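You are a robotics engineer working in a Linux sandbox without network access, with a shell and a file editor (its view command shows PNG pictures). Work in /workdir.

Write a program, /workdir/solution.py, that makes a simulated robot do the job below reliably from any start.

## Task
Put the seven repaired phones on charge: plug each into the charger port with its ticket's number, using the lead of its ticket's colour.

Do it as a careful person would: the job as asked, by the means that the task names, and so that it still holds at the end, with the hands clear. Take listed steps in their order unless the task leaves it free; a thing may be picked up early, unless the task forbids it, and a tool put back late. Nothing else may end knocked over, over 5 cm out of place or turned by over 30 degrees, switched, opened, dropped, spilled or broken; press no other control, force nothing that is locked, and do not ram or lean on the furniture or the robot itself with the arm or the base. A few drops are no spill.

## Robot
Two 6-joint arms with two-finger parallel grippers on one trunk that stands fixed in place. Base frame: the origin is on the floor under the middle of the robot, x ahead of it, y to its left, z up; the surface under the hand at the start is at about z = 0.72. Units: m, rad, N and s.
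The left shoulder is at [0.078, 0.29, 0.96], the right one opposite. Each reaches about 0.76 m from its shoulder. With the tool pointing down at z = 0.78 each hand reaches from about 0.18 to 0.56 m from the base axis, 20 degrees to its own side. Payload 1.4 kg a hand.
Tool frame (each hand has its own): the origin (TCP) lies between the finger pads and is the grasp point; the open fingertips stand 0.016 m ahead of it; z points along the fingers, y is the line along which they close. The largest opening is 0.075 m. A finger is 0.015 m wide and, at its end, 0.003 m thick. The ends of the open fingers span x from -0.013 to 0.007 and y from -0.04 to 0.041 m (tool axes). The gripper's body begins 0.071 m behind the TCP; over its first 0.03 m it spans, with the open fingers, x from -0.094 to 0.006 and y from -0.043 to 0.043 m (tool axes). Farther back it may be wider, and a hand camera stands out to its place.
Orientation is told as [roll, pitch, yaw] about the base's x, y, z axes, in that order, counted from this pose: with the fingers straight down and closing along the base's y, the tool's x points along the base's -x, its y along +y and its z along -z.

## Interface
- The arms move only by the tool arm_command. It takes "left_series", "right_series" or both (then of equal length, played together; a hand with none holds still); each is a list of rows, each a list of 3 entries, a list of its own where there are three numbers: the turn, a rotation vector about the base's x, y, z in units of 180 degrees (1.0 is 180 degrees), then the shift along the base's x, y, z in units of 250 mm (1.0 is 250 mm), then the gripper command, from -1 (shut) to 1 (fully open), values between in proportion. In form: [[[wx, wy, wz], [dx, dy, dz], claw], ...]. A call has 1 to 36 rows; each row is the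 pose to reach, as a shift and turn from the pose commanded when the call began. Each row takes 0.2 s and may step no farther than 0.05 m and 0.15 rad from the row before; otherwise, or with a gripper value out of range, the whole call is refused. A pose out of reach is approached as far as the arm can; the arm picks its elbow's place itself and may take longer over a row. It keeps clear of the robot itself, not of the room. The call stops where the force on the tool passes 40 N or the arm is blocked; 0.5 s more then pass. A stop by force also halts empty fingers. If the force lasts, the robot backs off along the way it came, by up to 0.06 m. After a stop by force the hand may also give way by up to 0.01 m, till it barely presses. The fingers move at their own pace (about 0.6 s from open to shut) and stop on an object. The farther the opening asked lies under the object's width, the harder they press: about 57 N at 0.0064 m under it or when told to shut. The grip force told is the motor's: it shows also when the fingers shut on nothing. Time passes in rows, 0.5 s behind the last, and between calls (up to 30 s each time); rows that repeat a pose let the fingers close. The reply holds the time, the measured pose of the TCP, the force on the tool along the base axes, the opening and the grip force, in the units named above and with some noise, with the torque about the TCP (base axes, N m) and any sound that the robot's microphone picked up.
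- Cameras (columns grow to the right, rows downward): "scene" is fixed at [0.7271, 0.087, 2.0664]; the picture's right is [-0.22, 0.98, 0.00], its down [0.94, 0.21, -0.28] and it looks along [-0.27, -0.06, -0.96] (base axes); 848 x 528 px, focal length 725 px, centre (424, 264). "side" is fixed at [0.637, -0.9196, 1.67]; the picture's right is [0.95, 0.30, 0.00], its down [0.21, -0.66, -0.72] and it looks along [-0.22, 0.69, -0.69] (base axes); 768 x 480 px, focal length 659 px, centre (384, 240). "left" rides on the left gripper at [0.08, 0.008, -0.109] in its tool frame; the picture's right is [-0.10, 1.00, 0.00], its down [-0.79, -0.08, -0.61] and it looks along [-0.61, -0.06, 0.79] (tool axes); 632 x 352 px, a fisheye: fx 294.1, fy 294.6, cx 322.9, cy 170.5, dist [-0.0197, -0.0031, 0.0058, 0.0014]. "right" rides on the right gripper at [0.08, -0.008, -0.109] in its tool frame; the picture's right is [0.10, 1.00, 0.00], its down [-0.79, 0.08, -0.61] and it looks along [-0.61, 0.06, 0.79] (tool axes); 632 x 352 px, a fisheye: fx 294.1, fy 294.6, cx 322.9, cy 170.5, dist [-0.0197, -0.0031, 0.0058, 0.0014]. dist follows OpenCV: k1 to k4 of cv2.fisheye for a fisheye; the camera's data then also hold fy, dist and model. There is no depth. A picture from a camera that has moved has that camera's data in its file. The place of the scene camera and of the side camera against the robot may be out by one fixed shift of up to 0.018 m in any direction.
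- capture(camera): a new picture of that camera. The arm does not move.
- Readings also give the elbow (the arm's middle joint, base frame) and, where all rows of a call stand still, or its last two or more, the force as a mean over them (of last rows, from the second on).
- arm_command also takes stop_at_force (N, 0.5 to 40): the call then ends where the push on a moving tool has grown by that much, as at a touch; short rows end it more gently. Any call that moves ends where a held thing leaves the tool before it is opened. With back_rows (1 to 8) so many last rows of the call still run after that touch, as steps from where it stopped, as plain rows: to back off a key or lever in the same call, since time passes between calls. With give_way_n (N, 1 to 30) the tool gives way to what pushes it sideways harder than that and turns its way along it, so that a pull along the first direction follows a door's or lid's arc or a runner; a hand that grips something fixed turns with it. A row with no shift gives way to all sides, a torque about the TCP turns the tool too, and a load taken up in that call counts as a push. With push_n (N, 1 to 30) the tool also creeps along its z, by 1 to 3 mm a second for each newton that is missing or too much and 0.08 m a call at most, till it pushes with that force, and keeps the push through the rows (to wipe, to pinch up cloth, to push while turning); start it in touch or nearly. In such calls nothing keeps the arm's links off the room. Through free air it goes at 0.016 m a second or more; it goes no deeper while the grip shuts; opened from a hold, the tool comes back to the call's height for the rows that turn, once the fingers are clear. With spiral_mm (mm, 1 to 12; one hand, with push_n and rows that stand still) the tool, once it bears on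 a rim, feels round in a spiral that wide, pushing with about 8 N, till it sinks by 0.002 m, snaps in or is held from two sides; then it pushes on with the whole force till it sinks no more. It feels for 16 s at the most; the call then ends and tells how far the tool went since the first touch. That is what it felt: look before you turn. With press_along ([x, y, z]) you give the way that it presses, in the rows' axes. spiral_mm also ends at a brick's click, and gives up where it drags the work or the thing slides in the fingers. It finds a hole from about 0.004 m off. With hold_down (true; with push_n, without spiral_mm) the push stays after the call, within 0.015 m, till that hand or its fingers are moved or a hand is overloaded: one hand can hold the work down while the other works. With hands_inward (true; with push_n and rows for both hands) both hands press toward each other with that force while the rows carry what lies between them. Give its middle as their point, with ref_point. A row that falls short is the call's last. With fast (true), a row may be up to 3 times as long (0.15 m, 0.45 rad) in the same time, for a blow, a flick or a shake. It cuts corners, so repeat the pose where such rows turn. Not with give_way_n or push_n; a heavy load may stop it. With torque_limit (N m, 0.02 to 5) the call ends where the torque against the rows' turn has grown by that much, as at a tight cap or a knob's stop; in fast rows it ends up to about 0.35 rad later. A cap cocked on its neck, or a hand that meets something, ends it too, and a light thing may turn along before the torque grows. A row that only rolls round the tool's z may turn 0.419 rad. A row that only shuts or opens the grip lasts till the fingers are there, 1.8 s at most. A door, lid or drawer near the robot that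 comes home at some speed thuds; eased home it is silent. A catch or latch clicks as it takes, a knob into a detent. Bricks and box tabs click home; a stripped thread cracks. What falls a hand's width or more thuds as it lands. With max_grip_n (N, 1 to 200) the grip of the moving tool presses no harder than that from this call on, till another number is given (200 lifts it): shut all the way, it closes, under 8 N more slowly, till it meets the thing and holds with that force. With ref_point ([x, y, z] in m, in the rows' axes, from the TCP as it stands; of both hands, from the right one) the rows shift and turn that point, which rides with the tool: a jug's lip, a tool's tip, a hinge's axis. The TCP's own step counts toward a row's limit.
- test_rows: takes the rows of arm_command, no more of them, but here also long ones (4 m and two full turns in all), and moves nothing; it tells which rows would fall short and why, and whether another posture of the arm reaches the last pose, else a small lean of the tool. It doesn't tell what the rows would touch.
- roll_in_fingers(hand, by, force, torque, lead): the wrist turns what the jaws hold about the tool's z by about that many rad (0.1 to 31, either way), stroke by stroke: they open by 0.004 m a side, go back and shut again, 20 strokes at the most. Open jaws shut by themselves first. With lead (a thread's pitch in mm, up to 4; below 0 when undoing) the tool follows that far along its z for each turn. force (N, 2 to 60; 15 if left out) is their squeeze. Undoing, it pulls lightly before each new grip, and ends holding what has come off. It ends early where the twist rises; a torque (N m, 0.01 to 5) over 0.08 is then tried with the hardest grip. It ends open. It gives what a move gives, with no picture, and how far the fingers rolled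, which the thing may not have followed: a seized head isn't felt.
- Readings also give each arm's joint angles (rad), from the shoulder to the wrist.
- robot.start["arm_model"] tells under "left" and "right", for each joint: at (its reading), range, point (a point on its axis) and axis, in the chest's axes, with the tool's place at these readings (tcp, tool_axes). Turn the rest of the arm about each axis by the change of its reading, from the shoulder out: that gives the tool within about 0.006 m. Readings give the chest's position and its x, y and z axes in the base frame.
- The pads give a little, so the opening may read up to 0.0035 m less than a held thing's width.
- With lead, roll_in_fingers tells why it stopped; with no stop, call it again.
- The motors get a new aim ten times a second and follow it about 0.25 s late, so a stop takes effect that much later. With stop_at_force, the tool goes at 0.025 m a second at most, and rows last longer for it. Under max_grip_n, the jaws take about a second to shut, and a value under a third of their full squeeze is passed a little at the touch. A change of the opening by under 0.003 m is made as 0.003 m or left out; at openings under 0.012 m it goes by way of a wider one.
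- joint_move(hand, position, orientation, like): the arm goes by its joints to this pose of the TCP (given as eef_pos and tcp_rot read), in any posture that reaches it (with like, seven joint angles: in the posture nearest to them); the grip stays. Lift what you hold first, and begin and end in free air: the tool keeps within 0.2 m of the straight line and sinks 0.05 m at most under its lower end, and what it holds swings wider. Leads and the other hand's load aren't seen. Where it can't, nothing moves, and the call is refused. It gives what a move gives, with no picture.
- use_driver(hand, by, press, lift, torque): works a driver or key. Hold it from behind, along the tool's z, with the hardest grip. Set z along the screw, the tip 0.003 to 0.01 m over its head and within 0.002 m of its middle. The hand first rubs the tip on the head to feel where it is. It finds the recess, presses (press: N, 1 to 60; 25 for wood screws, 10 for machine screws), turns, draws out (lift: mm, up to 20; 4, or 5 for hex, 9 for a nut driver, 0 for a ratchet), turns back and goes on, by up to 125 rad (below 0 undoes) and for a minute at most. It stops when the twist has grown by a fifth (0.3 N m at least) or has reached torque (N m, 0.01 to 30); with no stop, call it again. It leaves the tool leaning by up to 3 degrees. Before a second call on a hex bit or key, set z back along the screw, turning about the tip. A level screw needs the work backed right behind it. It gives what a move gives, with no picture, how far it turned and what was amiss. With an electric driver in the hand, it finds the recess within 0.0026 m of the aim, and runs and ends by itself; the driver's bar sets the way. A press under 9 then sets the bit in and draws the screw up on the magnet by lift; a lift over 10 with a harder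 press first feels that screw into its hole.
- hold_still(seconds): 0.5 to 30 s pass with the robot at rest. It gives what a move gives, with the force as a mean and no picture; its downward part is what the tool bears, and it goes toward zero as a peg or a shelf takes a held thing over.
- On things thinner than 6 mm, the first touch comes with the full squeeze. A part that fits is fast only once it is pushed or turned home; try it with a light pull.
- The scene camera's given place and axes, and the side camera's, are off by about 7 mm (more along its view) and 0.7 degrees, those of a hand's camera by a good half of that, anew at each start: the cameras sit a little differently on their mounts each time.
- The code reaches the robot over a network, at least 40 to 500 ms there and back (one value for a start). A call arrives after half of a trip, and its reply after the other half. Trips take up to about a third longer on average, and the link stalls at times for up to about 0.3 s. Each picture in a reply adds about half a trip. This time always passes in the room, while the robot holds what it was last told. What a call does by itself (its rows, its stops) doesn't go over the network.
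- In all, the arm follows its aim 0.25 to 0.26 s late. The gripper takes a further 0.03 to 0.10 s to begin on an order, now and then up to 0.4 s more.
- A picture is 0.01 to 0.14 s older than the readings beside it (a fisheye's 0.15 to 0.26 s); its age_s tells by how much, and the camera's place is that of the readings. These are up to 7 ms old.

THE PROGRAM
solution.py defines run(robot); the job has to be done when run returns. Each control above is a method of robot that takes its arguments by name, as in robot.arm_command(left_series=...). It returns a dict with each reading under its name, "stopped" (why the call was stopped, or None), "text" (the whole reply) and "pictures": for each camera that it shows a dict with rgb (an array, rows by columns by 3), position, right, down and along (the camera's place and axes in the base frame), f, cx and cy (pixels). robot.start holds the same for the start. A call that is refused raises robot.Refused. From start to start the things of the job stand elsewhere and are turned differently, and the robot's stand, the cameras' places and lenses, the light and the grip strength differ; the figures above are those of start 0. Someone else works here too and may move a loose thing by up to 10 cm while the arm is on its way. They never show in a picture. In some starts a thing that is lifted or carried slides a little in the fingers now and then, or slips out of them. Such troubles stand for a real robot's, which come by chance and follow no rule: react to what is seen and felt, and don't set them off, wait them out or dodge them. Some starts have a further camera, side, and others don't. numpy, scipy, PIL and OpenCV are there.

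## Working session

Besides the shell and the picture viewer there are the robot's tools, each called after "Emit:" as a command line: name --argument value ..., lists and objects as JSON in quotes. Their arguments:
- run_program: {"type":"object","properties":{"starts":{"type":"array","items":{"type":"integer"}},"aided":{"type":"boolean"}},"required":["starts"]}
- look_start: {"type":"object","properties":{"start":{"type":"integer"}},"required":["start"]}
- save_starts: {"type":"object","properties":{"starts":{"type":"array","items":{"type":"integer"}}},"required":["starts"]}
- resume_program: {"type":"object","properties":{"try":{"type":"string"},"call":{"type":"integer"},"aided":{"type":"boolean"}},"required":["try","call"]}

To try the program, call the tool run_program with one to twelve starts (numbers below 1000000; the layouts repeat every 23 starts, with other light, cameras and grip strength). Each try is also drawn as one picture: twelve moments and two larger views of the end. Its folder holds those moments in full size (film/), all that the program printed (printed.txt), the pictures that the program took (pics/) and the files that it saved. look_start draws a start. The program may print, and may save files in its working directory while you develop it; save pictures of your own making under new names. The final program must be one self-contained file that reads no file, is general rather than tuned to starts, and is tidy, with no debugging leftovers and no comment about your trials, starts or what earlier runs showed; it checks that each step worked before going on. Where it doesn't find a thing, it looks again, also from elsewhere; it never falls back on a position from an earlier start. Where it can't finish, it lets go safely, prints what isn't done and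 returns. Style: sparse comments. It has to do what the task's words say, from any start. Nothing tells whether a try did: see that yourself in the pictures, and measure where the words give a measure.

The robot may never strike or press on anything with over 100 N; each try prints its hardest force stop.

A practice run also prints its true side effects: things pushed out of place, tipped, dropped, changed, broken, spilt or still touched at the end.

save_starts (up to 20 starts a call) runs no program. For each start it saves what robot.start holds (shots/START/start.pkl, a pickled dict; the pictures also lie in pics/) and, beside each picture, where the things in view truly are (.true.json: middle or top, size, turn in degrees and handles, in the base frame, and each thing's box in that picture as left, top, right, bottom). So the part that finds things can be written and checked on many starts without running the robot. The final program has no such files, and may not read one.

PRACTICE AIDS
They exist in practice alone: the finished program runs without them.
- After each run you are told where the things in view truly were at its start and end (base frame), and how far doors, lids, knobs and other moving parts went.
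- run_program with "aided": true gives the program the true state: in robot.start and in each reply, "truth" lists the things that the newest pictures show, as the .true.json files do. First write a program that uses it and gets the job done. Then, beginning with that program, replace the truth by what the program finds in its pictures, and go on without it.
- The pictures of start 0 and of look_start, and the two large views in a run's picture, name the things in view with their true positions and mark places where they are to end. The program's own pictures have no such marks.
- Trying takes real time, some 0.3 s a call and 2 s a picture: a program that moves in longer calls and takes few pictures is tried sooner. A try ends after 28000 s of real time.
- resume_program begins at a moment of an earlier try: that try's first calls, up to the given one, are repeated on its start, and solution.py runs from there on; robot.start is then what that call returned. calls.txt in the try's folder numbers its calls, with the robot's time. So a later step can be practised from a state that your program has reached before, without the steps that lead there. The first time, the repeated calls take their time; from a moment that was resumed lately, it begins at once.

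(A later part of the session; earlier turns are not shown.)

```bash
cd /workdir; cat src/e_plan.py src/f_insert.py
```

```text
# ---------------------------------------------------------------- grips and routes

TRAVEL_HEIGHT, CARRY_HEIGHT, HANGING_HEIGHT = 0.085, 0.05, 0.545
HIGH_FRONT, HIGH_ACROSS, HIGH_SIDES = 0.35, 0.15, (-0.43, 0.43)
LEAD_SPAN = 0.40
RESTING_X, SPACING = -0.085, 0.044
DESCENT = ((-0.075, 0.04, 0.545), (-0.075, 0.04, 0.42), (-0.14, 0.04, 0.33), (-0.155, 0.024, 0.22), (-0.125, 0.006, 0.11))
ROOM_SIDES = (-0.50, 0.53)
WORKING_LEAN, LEANS = 25, (25, 12, 0, -10)
INSET = 3 * MM

Grip = namedtuple('Grip', 'arm lean backwards')


def tip_of(kind):
    return X * (kind.length / 2 + kind.shell)


def seated_pose(port, kind):
    return frame(port - X * kind.length / 2)


def fingertip_height(tool):
    return apply(tool, [FINGER_TIP, FINGER_FRONT[0]])[:, 2].min()


def grip_pose(place, kind, grip, along=0.0, lift=0.0):
    """The tool pose whose fingertips stand `lift` over the table at the rear of a plug that lies at `place`."""
    tool = hand(0, 0, 0, lean=grip.lean)
    shift = X * (INSET + along - kind.length / 2 - apply(tool, FINGER_TIP)[0]) + Z * (lift - fingertip_height(tool))
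    return flat(*place[:2, 3], 0, heading(place) + np.pi * grip.backwards) @ shifted(tool, shift)


def clear_of_room(tool):
    corners = np.vstack([FINGER_BACK, FINGER_FRONT + Y * FINGER_BACK]) + Y * 0.012
    x, y, z = apply(tool, np.vstack([corners, corners * [1, -1, 1], (0.09, 0, -0.11), (0, 0, -0.2)])).T
    top = np.where(abs(y) < CHARGER[1, 1] + 0.01, CHARGER[1, 2], TICKET_Z) + 4 * MM
    return not ((x > -2 * MM) & (z < top)).any() and ROOM_SIDES[0] < y.min() and y.max() < ROOM_SIDES[1]


def can_work_at(arm, tool):
    return clear_of_room(tool) and arm.can_reach(tool) and arm.can_reach(shifted(tool, Z * 0.05))


def grips(arms, thing, leans=LEANS, directions=(False, True)):
    """The grips by which a plug or a strand can be taken from the table, the best first."""
    for backwards, lean, arm in itertools.product(directions, leans, arms):
        if can_work_at(arm, grip_pose(thing.pose, thing.kind, Grip(arm, lean, backwards))):
            yield Grip(arm, lean, backwards)


def opening_for(view, plug, grip):
    """How much of other leads the fingertips would meet beside the plug, and the opening with which that is least."""
    foot = flat(*plug.pose[:2, 3], 0, heading(plug.pose) + np.pi * grip.backwards)
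    xs, options = (INSET - plug.kind.length / 2) / MM + np.arange(-2, 12), []
    for spare in (14, 8):
        half = (plug.kind.width / MM + spare) / 2
        under, between = half + np.arange(-1, 5), np.arange(-half, half + 1)
        clutter = view.clutter(foot, xs, np.r_[under, -under]) + view.clutter(foot, xs, between, plug.colour)
        options.append((clutter - 0.003 * spare, 2 * half * MM))
    note('clutter', np.array(options)[:, 0] * 100)  #D
    return min(options)


def grip_at_port(arm, kind, port):
    tool = grip_pose(seated_pose(port, kind), kind, Grip(arm, WORKING_LEAN, False))
    return shifted(tool, Z * (port[2] - kind.height / 2))


def can_insert(arm, kind, port):
    tool = grip_at_port(arm, kind, port)
    return arm.can_reach(shifted(tool, X * 0.015)) and arm.can_reach(shifted(tool, Z * 0.04 - X * 0.04))


def centred(pose):
    """A held plug's pose in the tool's frame; the jaws centre it and square it to themselves."""
    x, y = pose[:3, 0] * [1, 0, 1], Y * np.sign(pose[1, 1])
    return frame(pose[:3, 3] * [1, 0, 1], squared(np.c_[x, y, np.cross(x, y)]))


def aloft(arm, tool, z):
    """A tool pose taken up to height z: the higher it is, the more the hand levels out and turns along its arm."""
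    side, (x, y) = SIDES[arm.side], tool[:2, 3]
    base_x, base_y, _ = apply(arm.calibration.rack, tool[:3, 3])
    yaw = np.arctan2(-tool[0, 1], tool[1, 1])
    lean = np.degrees(np.arctan2(tool[:2, 2] @ [np.cos(yaw), np.sin(yaw)], -tool[2, 2]))
    x += max(0, HIGH_FRONT - base_x) * ramp(z, 0.05, 0.2)
    y += (np.clip(y, *HIGH_SIDES) - y + side * max(0, -HIGH_ACROSS - side * base_y)) * ramp(z, 0.05, 0.3)
    share, across = ramp(z, 0.05, 0.5), ramp(-side * base_y, -0.03, HIGH_ACROSS)
    return hand(x, y, z, yaw - share * (yaw + 0.7 * side * across), lean + share * (87 + 8 * across - lean))


def ascent(arm):
    """The way straight up, till the whole lead hangs free of the others."""
    start = arm.pose
    return [aloft(arm, shifted(start, X * share * (DESCENT[0][0] - start[0, 3])), z)
            for share, z in np.linspace((0, start[2, 3]), (1, HANGING_HEIGHT), 8)[1:]]


def descent(arm, spot):
    """The way down to a spot by which the hanging end lands beside it, with the bight behind them both."""
    side = 1 if arm.held.kind is NARROW else -1
    places = [(apply(spot, (x - spot[0, 3], side * aside, 0)), z) for x, aside, z in DESCENT]
    return [aloft(arm, frame(place, spot[:3, :3]) @ inv(arm.held.pose), z) for place, z in places]


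def arch(arm, goal, anchor, top):
    """Poses that carry a plug high enough for its lead to clear the others, without tugging the far end."""
    start = arm.pose @ arm.held.pose
    way, route = gap(goal, start), []
    for share in np.linspace(0, 1, 7):
        pose = nudged(start, share * way)
        if 0 < share < 1 and abs(way[4]) > 0.1:
            pose[0, 3] = min(pose[0, 3], -0.1)
        free = np.sqrt(max((LEAD_SPAN - 0.04) ** 2 - norm(pose[:2, 3] - anchor) ** 2, 0))
        route.append(aloft(arm, pose @ inv(arm.held.pose), max(CARRY_HEIGHT + 0.015, min(free, abs(way[4]), top))))
    return route + [shifted(goal, Z * max(0, CARRY_HEIGHT - goal[2, 3])) @ inv(arm.held.pose)]


# ---------------------------------------------------------------- what to move next

LANES = np.arange(-0.40, 0.43, 0.01)
BEAM, STEP_COST, MOST_DETOURS = 120, 0.4, 2

Lie = namedtuple('Lie', 'low high bight loose')


def twin(key):
    return key[0], NARROW if key[1] is WIDE else WIDE


def closeness(distance, scale):
    return np.exp(-(distance / scale) ** 2)


def crowding(lies, lanes):
    """How much these leads are in the way of laying another one down in each lane."""
    low, high, bight, _ = np.array(lies).T[:, :, None]
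    room = np.maximum(np.maximum(low - lanes, lanes - high) - SPACING / 2, 0)
    return (3 * closeness(room, 0.017) + 0.4 * closeness(bight - lanes, 0.06)).sum(0)


def can_hang(arm, lane, slack=0.0):
    """Whether the arm can hold a lead up over this lane."""
    across = -SIDES[arm.side] * (lane + arm.calibration.rack[1, 3])
    return (across < HIGH_ACROSS - 0.03 + slack) & (SIDES[arm.side] * (lane - arm.range[arm.side == 'right']) > 0)


class Bench:
    """Where the plugs are and where they belong. A plug's key is its colour and kind."""

    def __init__(self, arms):
        self.arms = arms
        self.ports, self.inserters, self.loose, self.seated = {}, {}, {}, set()
        self.detours = Counter()

    def assign(self, key, port):
        """Notes a plug's port and the arms that can put it in, the handier one first."""
        arms = sorted(self.arms, key=lambda arm: -SIDES[arm.side] * (port[1] + arm.calibration.rack[1, 3]))
        self.ports[key], self.inserters[key] = port, [arm for arm in arms if can_insert(arm, key[1], port)] or arms[:1]

    def place(self, key):
        return self.loose[key].pose[:2, 3] if key in self.loose else self.ports[key][:2]

    def loose_keys(self, colour):
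        return [(colour, kind) for kind in (NARROW, WIDE) if (colour, kind) not in self.seated]

    def guess(self, key, place):
        self.seated.discard(key)
        self.loose[key] = Plug(*key, flat(min(place[0], -0.05), place[1], key[1].height / 2), 9.0, 0.0)

    def seat(self, key):
        self.seated.add(key)
        del self.loose[key]

    def home(self, colour):
        """The lane in which a lead lies when its narrow plug is in its phone."""
        return self.ports[colour, NARROW][1] + SPACING / 2

    def lie(self, colour):
        ys, keys = [self.place((colour, kind))[1] for kind in KINDS], self.loose_keys(colour)
        slant = sum(self.loose[key].pose[1, 0] for key in keys) / 2
        return Lie(min(ys), max(ys), np.mean(ys) - 0.19 * slant, len(keys) == 2)

    def free_lanes(self, others, arms):
        """The lanes that these arms serve and that are freer than those next to them, the freest first."""
        cost = np.where(np.any([can_hang(arm, LANES) for arm in arms], 0), crowding(others, LANES), np.inf)
        best = (cost <= np.r_[np.inf, cost[:-1]]) & (cost < np.r_[cost[1:], np.inf])
        return sorted(zip(cost[best], LANES[best]))

    def lanes_for(self, colour, lie, others, may_detour):
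        """Where a loose lead may go next, with the cost: to its phone, or aside for now."""
        here, home = (lie.low + lie.high) / 2, self.home(colour)
        arms = [arm for arm in self.arms if can_hang(arm, here, 0.04)]
        lanes = [(cost, lane) for cost, lane in self.free_lanes(others, arms) if abs(lane - here) > 0.04][:4 * may_detour]
        if any(arm in self.inserters[colour, NARROW] for arm in arms):
            return lanes + [(crowding(others, home)[0], home)]
        shared = LANES[can_hang(self.arms[0], LANES) & can_hang(self.arms[1], LANES)]
        return lanes + [min(zip(crowding(others, shared), shared))]

    def next_shift(self, reluctance):
        """The lead to move next and its lane.

        A lead that is plugged in at both ends would cover loose plugs, so each is first brought to its phone.
        This is the first step of the cheapest way to do so that a beam search finds."""
        left = lambda lies: [k for k, lie in enumerate(lies) if lie.loose and COLOURS[k] in reluctance]
        beam = [(0, (), tuple(map(self.lie, COLOURS)))]
        while left(beam[0][2]):
            plans = {lies: (cost, steps, lies) for cost, steps, lies in beam if not left(lies)}
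            for cost, steps, lies in beam:
                for k in left(lies):
                    colour = COLOURS[k]
                    may_detour = self.detours[colour] + sum(step[0] == colour for step in steps) < MOST_DETOURS
                    for price, lane in self.lanes_for(colour, lies[k], lies[:k] + lies[k + 1:], may_detour):
                        lie = Lie(lane - SPACING / 2, lane + SPACING / 2, lane, lane != self.home(colour))
                        after = lies[:k] + (lie,) + lies[k + 1:]
                        price += cost + STEP_COST + reluctance[colour] * (not steps)
                        if after not in plans or price < plans[after][0]:
                            plans[after] = price, steps + ((colour, lane),), after
            beam = sorted(plans.values(), key=lambda plan: plan[0] + STEP_COST * len(left(plan[2])))[:BEAM]
        self.whole = beam[0]  #D
        return beam[0][1][0]

    def resting_spots(self, arm, wish, taker=None):
        """Poses near the wish in which the arm might lay the held plug down for the taker, with their cost."""
        key, taker = arm.held[:2], taker or arm
        grip = Grip(taker, WORKING_LEAN, False)
        lanes = [y for y in LANES if can_work_at(taker, grip_pose(flat(RESTING_X + 0.02, y, 0), key[1], grip))]
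        low, high = arm.range if taker is arm or not lanes else (lanes[0] + 0.01, lanes[-1] - 0.01)
        wish = np.clip(wish, low, high)
        other, others = self.place(twin(key)), np.array([self.place(k) for k in self.ports if k != key])
        spots = []
        for x, y in itertools.product(RESTING_X + np.arange(-7, 4) * 0.01, wish + np.arange(-15, 16) * 0.01):
            if low <= y <= high:
                crowd = closeness(norm((others - [x, y]) * [0.6, 1], axis=1), 0.022).sum()
                stretch = max(0, norm([x, y] - other) - LEAD_SPAN)
                spots.append((abs(y - wish) + 0.7 * abs(x - RESTING_X) + 0.5 * crowd + 10 * stretch, x, y))
        for yaw in (0, 0.6, -0.6, 1.2, -1.2, 1.7, -1.7, 2.3, -2.3):
            poses = [(cost, flat(x, y, key[1].height / 2, yaw)) for cost, x, y in sorted(spots)]
            if any(can_work_at(arm, pose @ inv(arm.held.pose)) for _, pose in poses[:60:4]):
                return poses
        raise Trouble('there is no place to lay it')


def clearest(spots, arm, clutter=None):
    """The best of the spots that the arm can reach, given how cluttered each looks."""
    patch = np.arange(-26, 24, 2), np.arange(-20, 21, 2)
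    if clutter:
        spots = sorted(spots, key=lambda spot: spot[0] + clutter(spot[1], *patch, arm.held.colour))
    for _, pose in spots:
        if can_work_at(arm, pose @ inv(arm.held.pose)):
            return pose
    raise Trouble('there is no place to lay it')

# ---------------------------------------------------------------- pushing a plug in

FLEX = 0.33 * MM
STANDOFF = 0.022
AIMS = [(0, 0), (0, -0.7), (0.8, 0), (-0.8, 0), (0, 1), (0, -2)]


class Missed(Trouble):
    """The plug didn't go in and is back in front of its port."""


class Insertion:
    """Brings the tip of the held plug into a port by feel, through the arm's soft joints."""

    def __init__(self, arm, port):
        self.arm, self.port, self.kind = arm, port, arm.held.kind
        self.tip = apply(arm.held.pose, tip_of(self.kind))
        self.trim, self.clicked = np.zeros(3), False

    def tool_at(self, offset):
        return frame(self.port + offset - tip_of(self.kind)) @ inv(self.arm.held.pose)

    @property
    def offset(self):
        return apply(self.arm.pose, self.tip) - self.port

    def withdraw(self, rise=0.0):
        here = self.offset * [1, 1, 0] + Z * (self.offset[2] + rise)
        self.arm.move(self.tool_at(here), self.tool_at(here * Z - X * STANDOFF), self.tool_at(-X * STANDOFF), stride=0.008)

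    def press(self, centre, steps):
        """Each step is a shift ahead and a shift up from the centre, in mm, and a push in N; tells the depth."""
        aims = [self.arm.aim_for(self.tool_at(centre + self.trim + X * (x * MM + push * FLEX) + Z * z * MM),
                                 X * push, self.tip) for x, z, push in steps]
        stopped, heard = self.arm.play(aims)
        self.clicked |= 'snap' in heard
        depth, _, height = self.offset
        if not self.clicked and self.arm.opening < self.kind.width - 4 * MM:
            raise Trouble('it left the fingers')
        if not self.clicked and (stopped or depth > self.kind.shell + 11 * MM):
            note('astray', self.offset)  #D
            self.withdraw(0.015 * (height > 4 * MM and depth > self.kind.shell + 11 * MM))
            raise Missed('it jammed or slid past its port')
        return depth

    def steer(self, aim, gain):
        self.trim += gain * np.clip(aim - self.offset, -3 * MM, 3 * MM) * [0, 1, 1]

    def run(self):
        self.press(np.zeros(3), [(x, 0, 0) for x in (-16, -11, -7, -4)])
        note('near', self.offset)  #D
        self.steer(np.zeros(3), 0.8)
        face = self.press(np.zeros(3), [(-2, 0, 0), (0, 0, 1), (1, 0, 2)])
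        note('touch', self.offset)  #D
        self.steer(np.zeros(3), 0.4)
        for y, z in AIMS:
            aim = np.array([min(face, 4 * MM), y * MM, z * MM + np.clip(0.5 * (face - 1.0 * MM), -2 * MM, 1.5 * MM)])
            sweep = [(0, z, 2.5) for z in (0, 2.5, 5, 5, 2.5, 0, -2.5, -5, -5, -2, 1, 2.5, 0)]
            pulse = [(1, 0, 5), (2, 0, 8), (2, 0, 10), (2, 0, 10), (2, 0, 10), (1, 0, 5), (0, 0, 2)]
            depth = self.press(aim, [(-4, 0, 0), (-4, 0, 0), (-2, 0, 0)] + sweep + pulse)
            note('try', aim, self.offset, self.trim)  #D
            if self.clicked or depth > min(face, 1.8 * MM) + 1.2 * MM:
                if self.push_home(face):
                    return
            else:
                face = min(face, depth)
            self.steer(aim, 0.5)
        self.withdraw()
        raise Missed('it would not go into its port')

    def push_home(self, face):
        """Pushes ever harder, rocking the plug a little, till it clicks."""
        for push, rock in ((15, 0), (18, 0), (21, 3), (24, 3)):
            if self.clicked:
                break
            shares = ((1, 0, 0.3), (2, 0, 0.55), (3, 1, 0.8), (4, 1, 1), (4, -1, 1), (4, -1, 1), (3, 0, 0.7),
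                      (2, 0, 0.4), (1, 0, 0.1))
            depth = self.press(self.offset, [(x, z * rock, share * push) for x, z, share in shares])
            note('push', push, self.offset)  #D
            if depth < face + 2 * MM:
                break
        return self.clicked
```

```bash
cd /workdir; head -c 29000 src/g_job.py
```

```text
# ---------------------------------------------------------------- looking and moving about

LOOKOUTS = ((-0.07, 0.25, 0.21, 25), (-0.19, 0.30, 0.17, 15), (-0.19, 0.09, 0.17, 15))
FURTHER_LOOKOUTS = ((-0.12, 0.04, 0.15, 0), (-0.12, 0.18, 0.15, 0), (-0.12, 0.33, 0.15, 0),
                    (-0.2, 0.33, 0.2, -12), (-0.2, 0.1, 0.2, -12))
PARKING = {'left': 0.47, 'right': -0.43}


class Observer:
    """Moves the hands about and keeps the bench up to date with what their cameras show."""

    def __init__(self, robot):
        self.calibration = Calibration()
        self.arms = [Arm(robot, side, self.calibration) for side in SIDES]
        self.bench = Bench(self.arms)
        self.edges = rack_edges([0] * 7)

    def make_way(self, arm):
        for other in self.arms:
            park = hand(0.26, self.calibration.rack[1, 3] + PARKING[other.side], 0.98, lean=10)
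            if other is not arm and norm(gap(park, other.reading)[3:]) > 0.03:
                way = shifted(other.reading, Z * max(0, 0.86 - other.reading[2, 3])), park
                other.play([other.chain.inverse(pose)[0] for pose in way], 0.04, rest=0)

    def follow(self, arm, route, goal, **pace):
        """To the goal by way of the route, as far as that is within reach and clear of the robot's body."""
        cameras = [apply(self.calibration.rack @ pose, arm.mount[:3, 3]) for pose in route]
        route = [shifted(pose, X * max(0, BODY_FRONT - x) * (z < BODY_TOP)) for pose, (x, _, z) in zip(route, cameras)]
        arm.move(*(pose for pose in route if arm.solve(pose)[1] > 0), goal, **pace)

    def travel(self, arm, goal, height=TRAVEL_HEIGHT, **pace):
        start, end = (shifted(pose, Z * max(0, height - pose[2, 3])) for pose in (arm.pose, goal))
        way = gap(end, start)
        shares = np.linspace(0, 1, 7) if norm(way[3:5]) > 0.03 else []
        self.follow(arm, [nudged(start, share * way) for share in shares], goal, **pace)

    def look(self, arm):
        rgb, fingers = arm.picture(), finger_mask(arm.lens, arm.mount, arm.opening)
        hidden, expected = grown(fingers, 3), self.calibration.tool(arm) @ arm.mount
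        bare = np.ones(len(self.edges.points), bool)
        for key in self.bench.seated:
            bare &= norm(self.edges.points - self.bench.ports[key], axis=1) > 0.015
        edges = Edges(*(column[bare] for column in self.edges))
        for spread, reach in (((0.008, 0.003), 6), ((0.03, 0.01), 16)):
            fit = track_rack(arm.lens, grey_of(rgb), expected, edges, hidden, spread, reach)
            if fit.share > 0.5:
                self.calibration.update(arm, fit)
                arm.correction = gap(fit.pose @ inv(arm.mount), self.calibration.tool(arm))
                break
        view = View(arm.lens, rgb, arm.pose @ arm.mount, fingers)
        note('look', arm.side, fit.matched, fit.share, gap(fit.pose, expected) * 1e3, view=view, arm=arm)  #D
        return view

    def look_from(self, arm, x, y, z, lean):
        """A view from about there, or from as near as the arm gets."""
        self.make_way(arm)
        y = np.clip(y, arm.range[0] + 0.02, arm.range[1] - 0.02)
        poses = [hand(x + ahead, y, z, lean=lean) for ahead in np.arange(0, 0.15, 0.02)]
        arm.set_jaws(FULL_OPENING)
        with suppress(Trouble):
            self.travel(arm, next(filter(arm.can_reach, poses), poses[0]))
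        return self.look(arm)

    def look_out(self, arm, lookout):
        x, y, z, lean = lookout
        return self.look_from(arm, x, 0.03 + SIDES[arm.side] * y, z, lean)

    def arm_for(self, y):
        return self.arms[bool(y < 0.02)]

    def look_down_on(self, point):
        return self.look_from(self.arm_for(point[1]), min(point[0], 0) - 0.04, point[1], 0.11, 0)

    def locate_rack(self):
        for arm in self.arms:
            for x, y, z in ((0.38, 0.19, 0.93), (0.33, 0.12, 0.97), (0.43, 0.26, 0.95)):
                arm.play([arm.chain.inverse(hand(x, y * SIDES[arm.side], z))[0]])
                grey = grey_of(arm.picture())
                arm.find_mount()
                hidden = grown(finger_mask(arm.lens, arm.mount, arm.opening), 3)
                fit = find_rack(arm.lens, grey, arm.reading @ arm.mount, self.edges, hidden)
                note('rack', fit.matched, fit.share)  #D
                if fit.matched > 100 and fit.share > 0.65:
                    self.calibration.update(arm, fit)
                    break
            else:
                raise Trouble('the rack was not found')

    def survey(self):
        views, tickets = [], []
        for arm in self.arms:
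            views += [self.look_out(arm, lookout) for lookout in LOOKOUTS]
            arm.find_mount()
        for slot in range(7):
            ticket = self.read_ticket(slot, views, tickets)
            tickets.append(ticket)
            self.bench.assign((ticket.colour, WIDE), charger_port(ticket.number))
            self.bench.assign((ticket.colour, NARROW), phone_port(slot))
        note('tickets', [(t.colour, int(t.number)) for t in tickets], 'rack', self.calibration.rack[:2, 3])  #D
        self.edges = rack_edges([ticket.skew for ticket in tickets])
        for colour in COLOURS:
            self.note_plugs(colour, views)
        for key in self.bench.ports:
            if key not in self.bench.loose:
                self.bench.guess(key, self.bench.place(twin(key)))
                self.search(key, 6)

    def read_ticket(self, slot, views, others):
        for x, z in ((-0.04, 0.15), (-0.08, 0.12), (-0.02, 0.19), (None, None)):
            readings = [ticket for ticket in (read_ticket(view, slot) for view in views) if ticket and all(
                ticket.colour != other.colour and ticket.number != other.number for other in others)]
            if readings:
                return max(readings, key=lambda ticket: ticket.clarity)
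            if x is not None:
                views = [self.look_from(self.arm_for(PHONE_Y[slot]), x, PHONE_Y[slot], z, WORKING_LEAN)]
        raise Trouble('a ticket could not be read')

    def sightings(self, colour, views):
        """The places where something like a loose plug of this colour shows, each with its fits and their weights."""
        bench, places = self.bench, []
        taken = [seated_pose(bench.ports[key], key[1])[:3, 3] for key in bench.seated if key[0] == colour]
        for view in views:
            for fits in view.plugs(colour):
                best = min(fits, key=lambda plug: plug.misfit)
                point = best.pose[:3, 3]
                ray = view.pose[:3, 3] - point
                if (best.seen < 0.45 or ray[2] < 0.33 * norm(ray)
                        or any(norm(np.cross(seat - point, ray)) < 0.022 * norm(ray) for seat in taken)
                        or colour == 'white' and (ray[2] < 0.5 * norm(ray) or apply(self.calibration.rack, point)[0] < BODY_FRONT)):
                    continue
                place = next((place for place in places if norm(place[0][1][0].pose[:3, 3] - point) < 0.015), None)
                if place is None:
                    places.append(place := [])
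                place.append((best.seen / (ray @ ray), fits))
        return places

    def note_plugs(self, colour, views, leeway=0.04, reach=np.inf):
        """Updates where this lead's loose plugs lie; tells the kinds that were seen.

        A poor fit, as of a tilted plug, counts only within `leeway` of where that plug last was,
        and a good one within `reach`."""
        keys = self.bench.loose_keys(colour)
        places = self.sightings(colour, views) if keys else []
        merit, best = np.zeros((len(places), len(keys))), {}
        for (i, place), (k, key) in itertools.product(enumerate(places), enumerate(keys)):
            fits = [(weight * np.exp(-10 * fits[key[1] is NARROW].misfit), fits[key[1] is NARROW]) for weight, fits in place]
            best[i, k] = plug = max(fits, key=lambda fit: fit[0])[1]
            moved = norm(plug.pose[:2, 3] - self.bench.place(key))
            if plug.misfit < (0.55 if moved < leeway else 0.2) and moved < reach:
                merit[i, k] = sum(fit[0] for fit in fits) * (1 + closeness(moved, 0.03))
        seen = [best[pair] for pair in zip(*linear_sum_assignment(-merit)) if merit[pair] > 0]
        for plug in seen:
            self.bench.loose[plug[:2]] = plug
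            note('plug', colour, plug.kind.name, plug.pose[:2, 3], np.degrees(heading(plug.pose)), plug.misfit, plug.seen, len(places))  #D
        return [plug.kind for plug in seen]

    def search(self, key, looks):
        """Looks for a plug from more and more places, the nearest first; tells whether it was found."""
        (colour, kind), last = key, self.bench.place(key)
        lookouts = sorted(itertools.product(self.arms, LOOKOUTS + FURTHER_LOOKOUTS),
                          key=lambda item: abs(SIDES[item[0].side] * item[1][1] - last[1]))
        views = [self.look_down_on(last)]
        for arm, lookout in lookouts[:looks]:
            if kind in self.note_plugs(colour, views[-1:]):
                return True
            views.append(self.look_out(arm, lookout))
        return kind in self.note_plugs(colour, views, leeway=0.3)

    def how_far_out(self, view, key):
        """How far a plug stands out from its seat; infinite if it isn't at its port."""
        home = seated_pose(self.bench.ports[key], key[1])
        plug = view.fit_plug(*key, home, ((X * MM,), ()), raised=True)
        note('seat', key[0], key[1].name, gap(plug.pose, home)[3:], plug.misfit, plug.seen)  #D
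        return home[0, 3] - plug.pose[0, 3] if plug.misfit < 0.35 else np.inf


# ---------------------------------------------------------------- handling one plug

SEEMING_TILT = np.radians(2.5)


class Handler(Observer):
    """Picks plugs up, carries them, lays them down and plugs them in."""

    def take(self, key, arms, careful=True):
        """Lifts a plug off the table; tells the arm, and whether the plug sits fit for its port."""
        for _ in range(4):
            grip = next(grips(arms, self.bench.loose[key], directions=(False,) if careful else (False, True)), None)
            if grip is None:
                self.search(key, 2)
                if not any(grips(arms, self.bench.loose[key], directions=(False,) if careful else (False, True))):
                    raise Trouble('it lies out of reach')
            elif plug := self.pick(key, grip, careful):
                return grip.arm, self.take_up(plug, grip)
        raise Trouble('it could not be made out')

    def pick(self, key, grip, careful):
        """Shuts the fingers on the rear of a plug; does nothing if it no longer lies as planned."""
        (colour, kind), arm = key, grip.arm
        note('== pick', colour, kind.name, arm.side, grip.lean, grip.backwards, careful)  #D
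        planned = self.bench.loose[key].pose
        self.make_way(arm)
        arm.set_jaws(kind.width + 14 * MM)
        hovers = [grip_pose(planned, kind, grip, along, 0.05) for along in (-0.03, -0.015, 0)]
        self.travel(arm, next(filter(arm.can_reach, hovers), hovers[-1]))
        if kind not in self.note_plugs(colour, [self.look(arm)], reach=0.15):
            if not self.search(key, 4):
                raise Trouble('it was not found')
            return None
        plug = self.bench.loose[key]
        change = gap(plug.pose, planned)
        if norm(change[3:]) > 0.035 or abs(change[2]) > 0.5 or not can_work_at(arm, grip_pose(plug.pose, kind, grip)):
            return None
        self.travel(arm, grip_pose(plug.pose, kind, grip, lift=0.018), 0.05)
        view = self.look(arm)
        plug, reverse = (view.fit_plug(colour, kind, plug.pose @ flat(0, 0, 0, yaw)) for yaw in (0, np.pi))
        note('close', plug.misfit, reverse.misfit, plug.seen)  #D
        if plug.misfit > min(0.55, reverse.misfit + 0.02):
            self.bench.loose[key] = min(plug, reverse, key=lambda fit: fit.misfit)
            return None
        clutter, opening = opening_for(view, plug, grip)
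        if careful and clutter > 0.1:
            raise Trouble('a lead lies in the way')
        self.close_on(grip, plug, opening)
        if not 4.6 * MM < arm.opening < WIDE.width + 0.8 * MM:
            raise Trouble('the fingers did not close on it alone')
        return plug

    def close_on(self, grip, thing, opening):
        arm = grip.arm
        if abs(opening - arm.opening) > 3 * MM:
            arm.work_jaws(opening)
        arm.play([arm.aim_for(grip_pose(thing.pose, thing.kind, grip, lift=-3 * MM))], stride=0.006)
        note('down', gap(arm.pose, grip_pose(thing.pose, thing.kind, grip)) * 1e3)  #D
        arm.work_jaws(0)
        note('width', arm.opening * 1e3)  #D

    def take_up(self, plug, grip):
        """Measures how the plug sits in the fingers and lifts it; tells whether it sits fit for its port."""
        arm, kind = grip.arm, plug.kind
        lying = centred(inv(arm.pose) @ plug.pose)
        view = self.look(arm)
        height, guess = fingertip_height(arm.pose), arm.pose @ lying
        guess = flat(*guess[:2, 3], kind.height / 2 + (height if height < 1.8 * MM else 0), heading(guess))
        plug = view.fit_plug(plug.colour, kind, guess, ((guess[:3, 0] * MM,), ()), raised=True)
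        inset = apply(inv(plug.pose) @ arm.pose, FINGER_TIP)[0] + kind.length / 2
        arm.held = plug._replace(pose=centred(inv(arm.pose) @ (plug.pose if plug.misfit < 0.35 else guess)))
        covered = view.clutter(plug.pose, np.arange(0, 30), np.arange(-8, 9), plug.colour) > 0.06
        note('held', height * 1e3, inset * 1e3, gap(plug.pose, guess)[3:], plug.misfit, plug.seen, covered)  #D
        fit = (grip[1:] == (WORKING_LEAN, False) and plug.misfit < 0.35 and abs(arm.opening - kind.width) < 1.3 * MM
               and -3 * MM < inset < (6.2 if kind is WIDE else 9) * MM)
        arm.squeeze = FIRM if fit else GENTLE
        self.lift(arm, -0.025 * covered * guess[:3, 0])
        return fit

    def lift(self, arm, draw):
        """Draws what is held out from under other leads, then raises it."""
        route = [pose for pose in (shifted(arm.pose, Z * 3 * MM + draw * share) for share in (0, 0.5, 1))
                 if can_work_at(arm, pose)] or [arm.pose]
        arm.move(*route, shifted(route[-1], Z * (CARRY_HEIGHT - route[-1][2, 3])), stride=0.012, rest=0)

    def take_by_cable(self, key, skip):
        """Takes a lead by its cable, near a plug that can't be gripped; tells the arm."""
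        colour, kind = key
        point = self.bench.place(key)
        anchors = [self.bench.ports[twin(key)]] if twin(key) in self.bench.seated else []
        strands = [strand for strand in self.look_down_on(point).strands(colour, point)
                   if all(norm(strand.pose[:3, 3] - anchor) > 0.09 for anchor in anchors)]
        arms = sorted(self.arms, key=lambda arm: arm is not self.arm_for(point[1]))
        choices = ((strand, grip) for strand in strands[3 * skip:] or strands for grip in grips(arms, strand, (12, 0, -10, 25)))
        strand, grip = next(choices, (None, None))
        if strand is None:
            self.search(key, 16)
            raise Trouble('no bare stretch of its cable was found')
        arm = grip.arm
        note('== cable', colour, kind.name, arm.side, grip.lean, grip.backwards, strand.pose[:2, 3], strand.distance, len(strands))  #D
        self.make_way(arm)
        arm.set_jaws(14 * MM)
        self.travel(arm, grip_pose(strand.pose, CABLE, grip, lift=0.03))
        changes = [gap(seen.pose, strand.pose) for seen in self.look(arm).strands(colour, strand.pose[:2, 3])]
        change = min(changes, key=lambda change: norm(change[3:]), default=np.ones(6))
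        if norm(change[3:]) < 0.02:
            strand = strand._replace(pose=nudged(strand.pose, np.r_[0, 0, np.arctan(np.tan(change[2])), change[3:]]))
        self.close_on(grip, strand, 14 * MM)
        if not 0.5 * MM < arm.opening < 7.5 * MM:
            raise Trouble('the fingers did not close on its cable alone')
        end = strand.pose @ flat(np.clip(strand.distance, 0.02, 0.06), 0, 1.5 * MM)
        arm.held = Plug(colour, kind, inv(arm.pose) @ end, 0.0, 0.0)
        self.lift(arm, -0.045 * end[:3, 0])
        return arm

    def press_home(self, key, out):
        """Grips a plug that stands `out` from its seat and pushes it in."""
        (_, kind), port, arm = key, self.bench.ports[key], self.bench.inserters[key][0]
        note('== press', key[0], kind.name, out)  #D
        tool = shifted(grip_at_port(arm, kind, port), -X * out)
        self.make_way(arm)
        arm.set_jaws(kind.width + 8 * MM)
        self.travel(arm, shifted(tool, Z * 0.025))
        self.look(arm)
        arm.move(tool, stride=0.006)
        arm.work_jaws(0)
        note('width', arm.opening * 1e3)  #D
        if abs(arm.opening - kind.width) > 1.3 * MM:
            raise Trouble('the fingers did not close on it alone')
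        arm.held = Plug(*key, centred(inv(arm.pose) @ shifted(seated_pose(port, kind), -X * out)), 0.0, 0.0)
        arm.squeeze = FIRM
        Insertion(arm, port).push_home(-np.inf)
        self.leave_seated(arm)

    def carry(self, arm, goal, top):
        self.follow(arm, arch(arm, goal, self.bench.place(twin(arm.held[:2])), top), goal @ inv(arm.held.pose), ease=3)

    def hang_over(self, arm, spot, goal):
        """Lifts the whole lead clear of the others and lets it down at the spot; the held plug ends at the goal."""
        up, down = ascent(arm), descent(arm, spot)
        arm.move(*up, ease=6, rest=0)
        across = [shifted(down[0], Y * (y - down[0][1, 3])) for y in np.linspace(up[-1][1, 3], down[0][1, 3], 5)[1:-1]]
        if abs(up[-1][1, 3] - down[0][1, 3]) > 0.1:
            arm.move(*(aloft(arm, pose, HANGING_HEIGHT) for pose in across), down[0], ease=7, rest=0)
        self.follow(arm, down, goal @ inv(arm.held.pose), stride=0.024, ease=5)

    def set_down(self, arm, spots):
        """Lays the held plug, which hovers over the spots, on the one that is free."""
        held, spot = arm.held, clearest(spots, arm, self.look(arm).clutter)
        note('put', spot[:2, 3], np.degrees(heading(spot)))  #D
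        tool = spot @ inv(held.pose)
        self.travel(arm, shifted(tool, Z * 0.012), CARRY_HEIGHT, rest=0)
        arm.play([arm.aim_for(shifted(tool, -Z * MM))], stride=0.006)
        self.bench.loose[held[:2]] = held._replace(pose=spot)
        self.let_go(arm, 14 * MM)

    def put_down(self, arm, y, taker=None):
        spots = self.bench.resting_spots(arm, y, taker)
        self.carry(arm, shifted(clearest(spots, arm), Z * 0.04), 0)
        self.set_down(arm, spots)

    def let_go(self, arm, spare):
        arm.held = None
        arm.work_jaws(min(arm.opening + spare, FULL_OPENING))
        here = arm.pose
        if here[2, 3] < 0.1:
            back = -0.025 * X * (here[0, 3] > -0.06)
            self.follow(arm, [shifted(here, Z * 0.02 + back / 5)], shifted(here, Z * max(0.03, 0.075 - here[2, 3]) + back),
                        stride=0.015)

    def check_hold(self, arm, view):
        """Follows a small slide or tilt of the plug in the fingers."""
        held = arm.held
        guess = arm.pose @ held.pose
        across = np.cross(guess[:3, 3] - view.pose[:3, 3], guess[:3, 1])
        shifts = (across / norm(across) * MM,)
        plug = view.fit_plug(held.colour, held.kind, guess, (shifts, ()), raised=True)
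        tilted = view.fit_plug(held.colour, held.kind, guess, (shifts, (guess[:3, 1] / 20,)), raised=True)
        tilt = gap(tilted.pose, guess)[:3] @ guess[:3, 1] - SEEMING_TILT
        note('hold', arm.opening, gap(plug.pose, guess)[3:], plug.misfit, plug.seen, gap(tilted.pose, guess)[3:], 'pitch', np.degrees(tilt), tilted.misfit)  #D
        if abs(tilt) > np.radians(3.5):
            plug = tilted._replace(pose=nudged(tilted.pose, np.r_[-SEEMING_TILT * guess[:3, 1], 0, 0, 0]))
        slide = norm(gap(plug.pose, guess)[3:])
        if plug.misfit > 0.4 or slide > 4 * MM or not -8 < np.degrees(tilt) < 14:
            raise Trouble('it slid in the fingers')
        if slide > 0.6 * MM or abs(tilt) > np.radians(3.5):
            arm.held = plug._replace(pose=centred(inv(arm.pose) @ plug.pose))

    def standoff(self, key):
        return frame(self.bench.ports[key] - X * STANDOFF - tip_of(key[1]))

    def plug_in(self, arm):
        key = arm.held[:2]
        for _ in range(2):
            view = self.look(arm)
            self.check_hold(arm, view)
            with suppress(Missed):
                Insertion(arm, view.find_port(self.bench.ports[key], key[1])).run()
                return self.leave_seated(arm)
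        raise Trouble('it would not go into its port')

    def leave_seated(self, arm):
        arm.play([arm.joints], rest=0)
        self.bench.seat(arm.held[:2])
        self.let_go(arm, 8 * MM)

    def recover(self):
        """Lays down what is still held and lifts the hands clear."""
        for arm in self.arms:
            held, place = arm.held, (arm.pose @ arm.held.pose)[:2, 3] if arm.held else None
            if held:
                self.bench.guess(held[:2], place)
                with suppress(Trouble):
                    if arm.opening > 0.4 * MM:
                        arm.move(shifted(arm.pose, X * min(0, -0.05 - place[0])), stride=0.01, rest=0)
                        self.put_down(arm, place[1])
            if arm.held or arm.pose[2, 3] < 0.05:
                with suppress(Trouble):
                    self.let_go(arm, 10 * MM)
                for key in self.bench.loose_keys(held.colour) if held else ():
                    self.search(key, 4)


# ---------------------------------------------------------------- the job

MOST_TURNS, MOST_TURNS_PER_LEAD, INSPECTIONS = 70, 24, 3
SEATED_WITHIN = 4 * MM


class Job(Handler):
    def __init__(self, robot):
        super().__init__(robot)
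        self.turns, self.setbacks = Counter(), Counter()

    def shift(self, arm, fit, lane):
        """Moves the held lead to a lane; if that is by its phone and the grip allows, it is plugged in there."""
        bench, key = self.bench, arm.held[:2]
        if not can_hang(arm, lane, 0.01):
            lane = bench.free_lanes([bench.lie(colour) for colour in COLOURS if colour != key[0]], [arm])[0][1]
        side = -1 if key[1] is NARROW else 1
        bench.guess(twin(key), (RESTING_X, lane - side * SPACING / 2))
        bench.detours[key[0]] += lane != bench.home(key[0])
        if fit and key[1] is NARROW and lane == bench.home(key[0]) and arm in bench.inserters[key]:
            self.hang_over(arm, self.standoff(key), self.standoff(key))
            self.plug_in(arm)
        else:
            spots = bench.resting_spots(arm, lane + side * SPACING / 2)
            spot = clearest(spots, arm)
            self.hang_over(arm, spot, shifted(spot, Z * 0.04))
            self.set_down(arm, spots)

    def sort(self, colour, lane):
        """Moves a loose lead. After each setback it is taken in another way."""
        bench, setbacks = self.bench, self.setbacks[colour]
        ends, way = bench.loose_keys(colour), setbacks % 6
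        arms = sorted(self.arms, key=lambda arm: -SIDES[arm.side] * (lane + self.calibration.rack[1, 3]))
        source = bench.place(ends[0])
        if way % 3 == 2:
            arm, fit = self.take_by_cable(ends[way // 3], setbacks // 6), False
        else:
            arms = [arm for arm in arms if can_hang(arm, lane) or way > 1] or arms
            arm, fit = self.take(ends[way % 3], arms, careful=way < 2)
        self.setbacks[colour] = 0
        self.shift(arm, fit, lane)
        near = [other for other in COLOURS if (lie := bench.lie(other)).loose and lie.low - 0.17 < source[1] < lie.high + 0.17]
        for other in near:
            self.setbacks[other] = 0
        if near:
            view = self.look_from(self.arm_for(source[1]), -0.19, source[1], 0.17, 15)
            for other in near:
                self.note_plugs(other, [view], reach=0.15)

    def finish(self, colour):
        """Plugs in the second end of a lead. After each setback it is taken in another way."""
        key, = self.bench.loose_keys(colour)
        way, inserters = self.setbacks[colour] % 3, self.bench.inserters[key]
        beside = self.bench.ports[twin(key)][1] + SPACING * (1 if key[1] is WIDE else -1)
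        if way == 2:
            arm, fit = self.take_by_cable(key, self.setbacks[colour] // 3), False
        else:
            arm, fit = self.take(key, inserters + [arm for arm in self.arms if arm not in inserters], careful=way == 0)
        self.setbacks[colour] = 0
        if fit and arm in inserters:
            self.carry(arm, self.standoff(key), 0.2)
            self.plug_in(arm)
        else:
            self.put_down(arm, beside, arm if arm in inserters else inserters[0])

    def take_turn(self, colours):
        """Sorts loose leads first. Then the leads are finished from the charger outward, so none covers a plug."""
        loose = {colour: 0.15 * self.setbacks[colour] for colour in colours if self.bench.lie(colour).loose}
        inmost = min(colours, key=lambda colour: abs(self.bench.ports[colour, NARROW][1]))
        colour, lane = self.bench.next_shift(loose) if loose else (inmost, None)
        note('#### turn', colour, lane, self.setbacks[colour], loose and [(c[0], round(float(y), 2)) for c, y in self.bench.whole[1]])  #D
        self.turns[colour] += 1
        try:
            self.sort(colour, lane) if loose else self.finish(colour)
        except Trouble as trouble:
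            note('!! TROUBLE', colour, '-', trouble)  #D
            self.setbacks[colour] += 1
            self.recover()

    def inspect(self):
        """Looks at every plug that was put in; tells whether all of them are still seated."""
        view, all_seated = None, True
        for key in sorted(self.bench.seated, key=lambda key: self.bench.ports[key][1]):
            port = self.bench.ports[key]
            out = self.how_far_out(view, key) if view and abs(view.pose[1, 3] - port[1]) < 0.09 else np.inf
            for x, y, z in ((-0.06, 0.03, 0.11), (-0.04, 0, 0.08), (-0.03, -0.02, 0.12)):
                if out > SEATED_WITHIN:
                    view = self.look_from(self.arm_for(port[1]), x, port[1] + y, z, WORKING_LEAN)
                    out = min(out, self.how_far_out(view, key))
            if out > SEATED_WITHIN:
                note('== unseated', key[0], key[1].name, out)  #D
                view, all_seated = None, False
                self.bench.guess(key, port[:2] - (0.06, 0))
                if out < key[1].shell + 3 * MM:
                    with suppress(Trouble):
                        self.press_home(key, out)
                    self.recover()
        return all_seated

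    def unfinished(self):
        return [colour for colour in COLOURS if self.bench.loose_keys(colour)
                and self.turns[colour] < MOST_TURNS_PER_LEAD and self.turns.total() < MOST_TURNS]

    def work(self):
        self.locate_rack()
        self.survey()
        for _ in range(INSPECTIONS):
            while colours := self.unfinished():
                self.take_turn(colours)
            if self.inspect():
                break
        self.make_way(None)
```

```bash
cd /workdir; tail -c +29001 src/g_job.py; cat src/z_main.py; cat dev/ed.py
```

```text
def run(robot):
    job = Job(robot)
    try:
        job.work()
    except (Trouble, robot.Refused) as trouble:
        print('Stopped early: %s.' % trouble)
        with suppress(robot.Refused):
            job.recover()
    for colour, kind in itertools.product(COLOURS, KINDS):
        if (colour, kind) not in job.bench.seated:
            print('Not done: the %s plug of the %s lead is not in its port.' % (kind.name, colour))
def sub(f,a,b):
    f='/workdir/src/'+f; s=open(f).read(); assert s.count(a)==1,(f,a,s.count(a)); open(f,'w').write(s.replace(a,b))
def between(f,a,b,new):
    f='/workdir/src/'+f; s=open(f).read(); assert s.count(a)==1,(f,a,s.count(a)); i=s.index(a); j=s.index(b,i+1) if b else len(s); open(f,'w').write(s[:i]+new+s[j:])
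```

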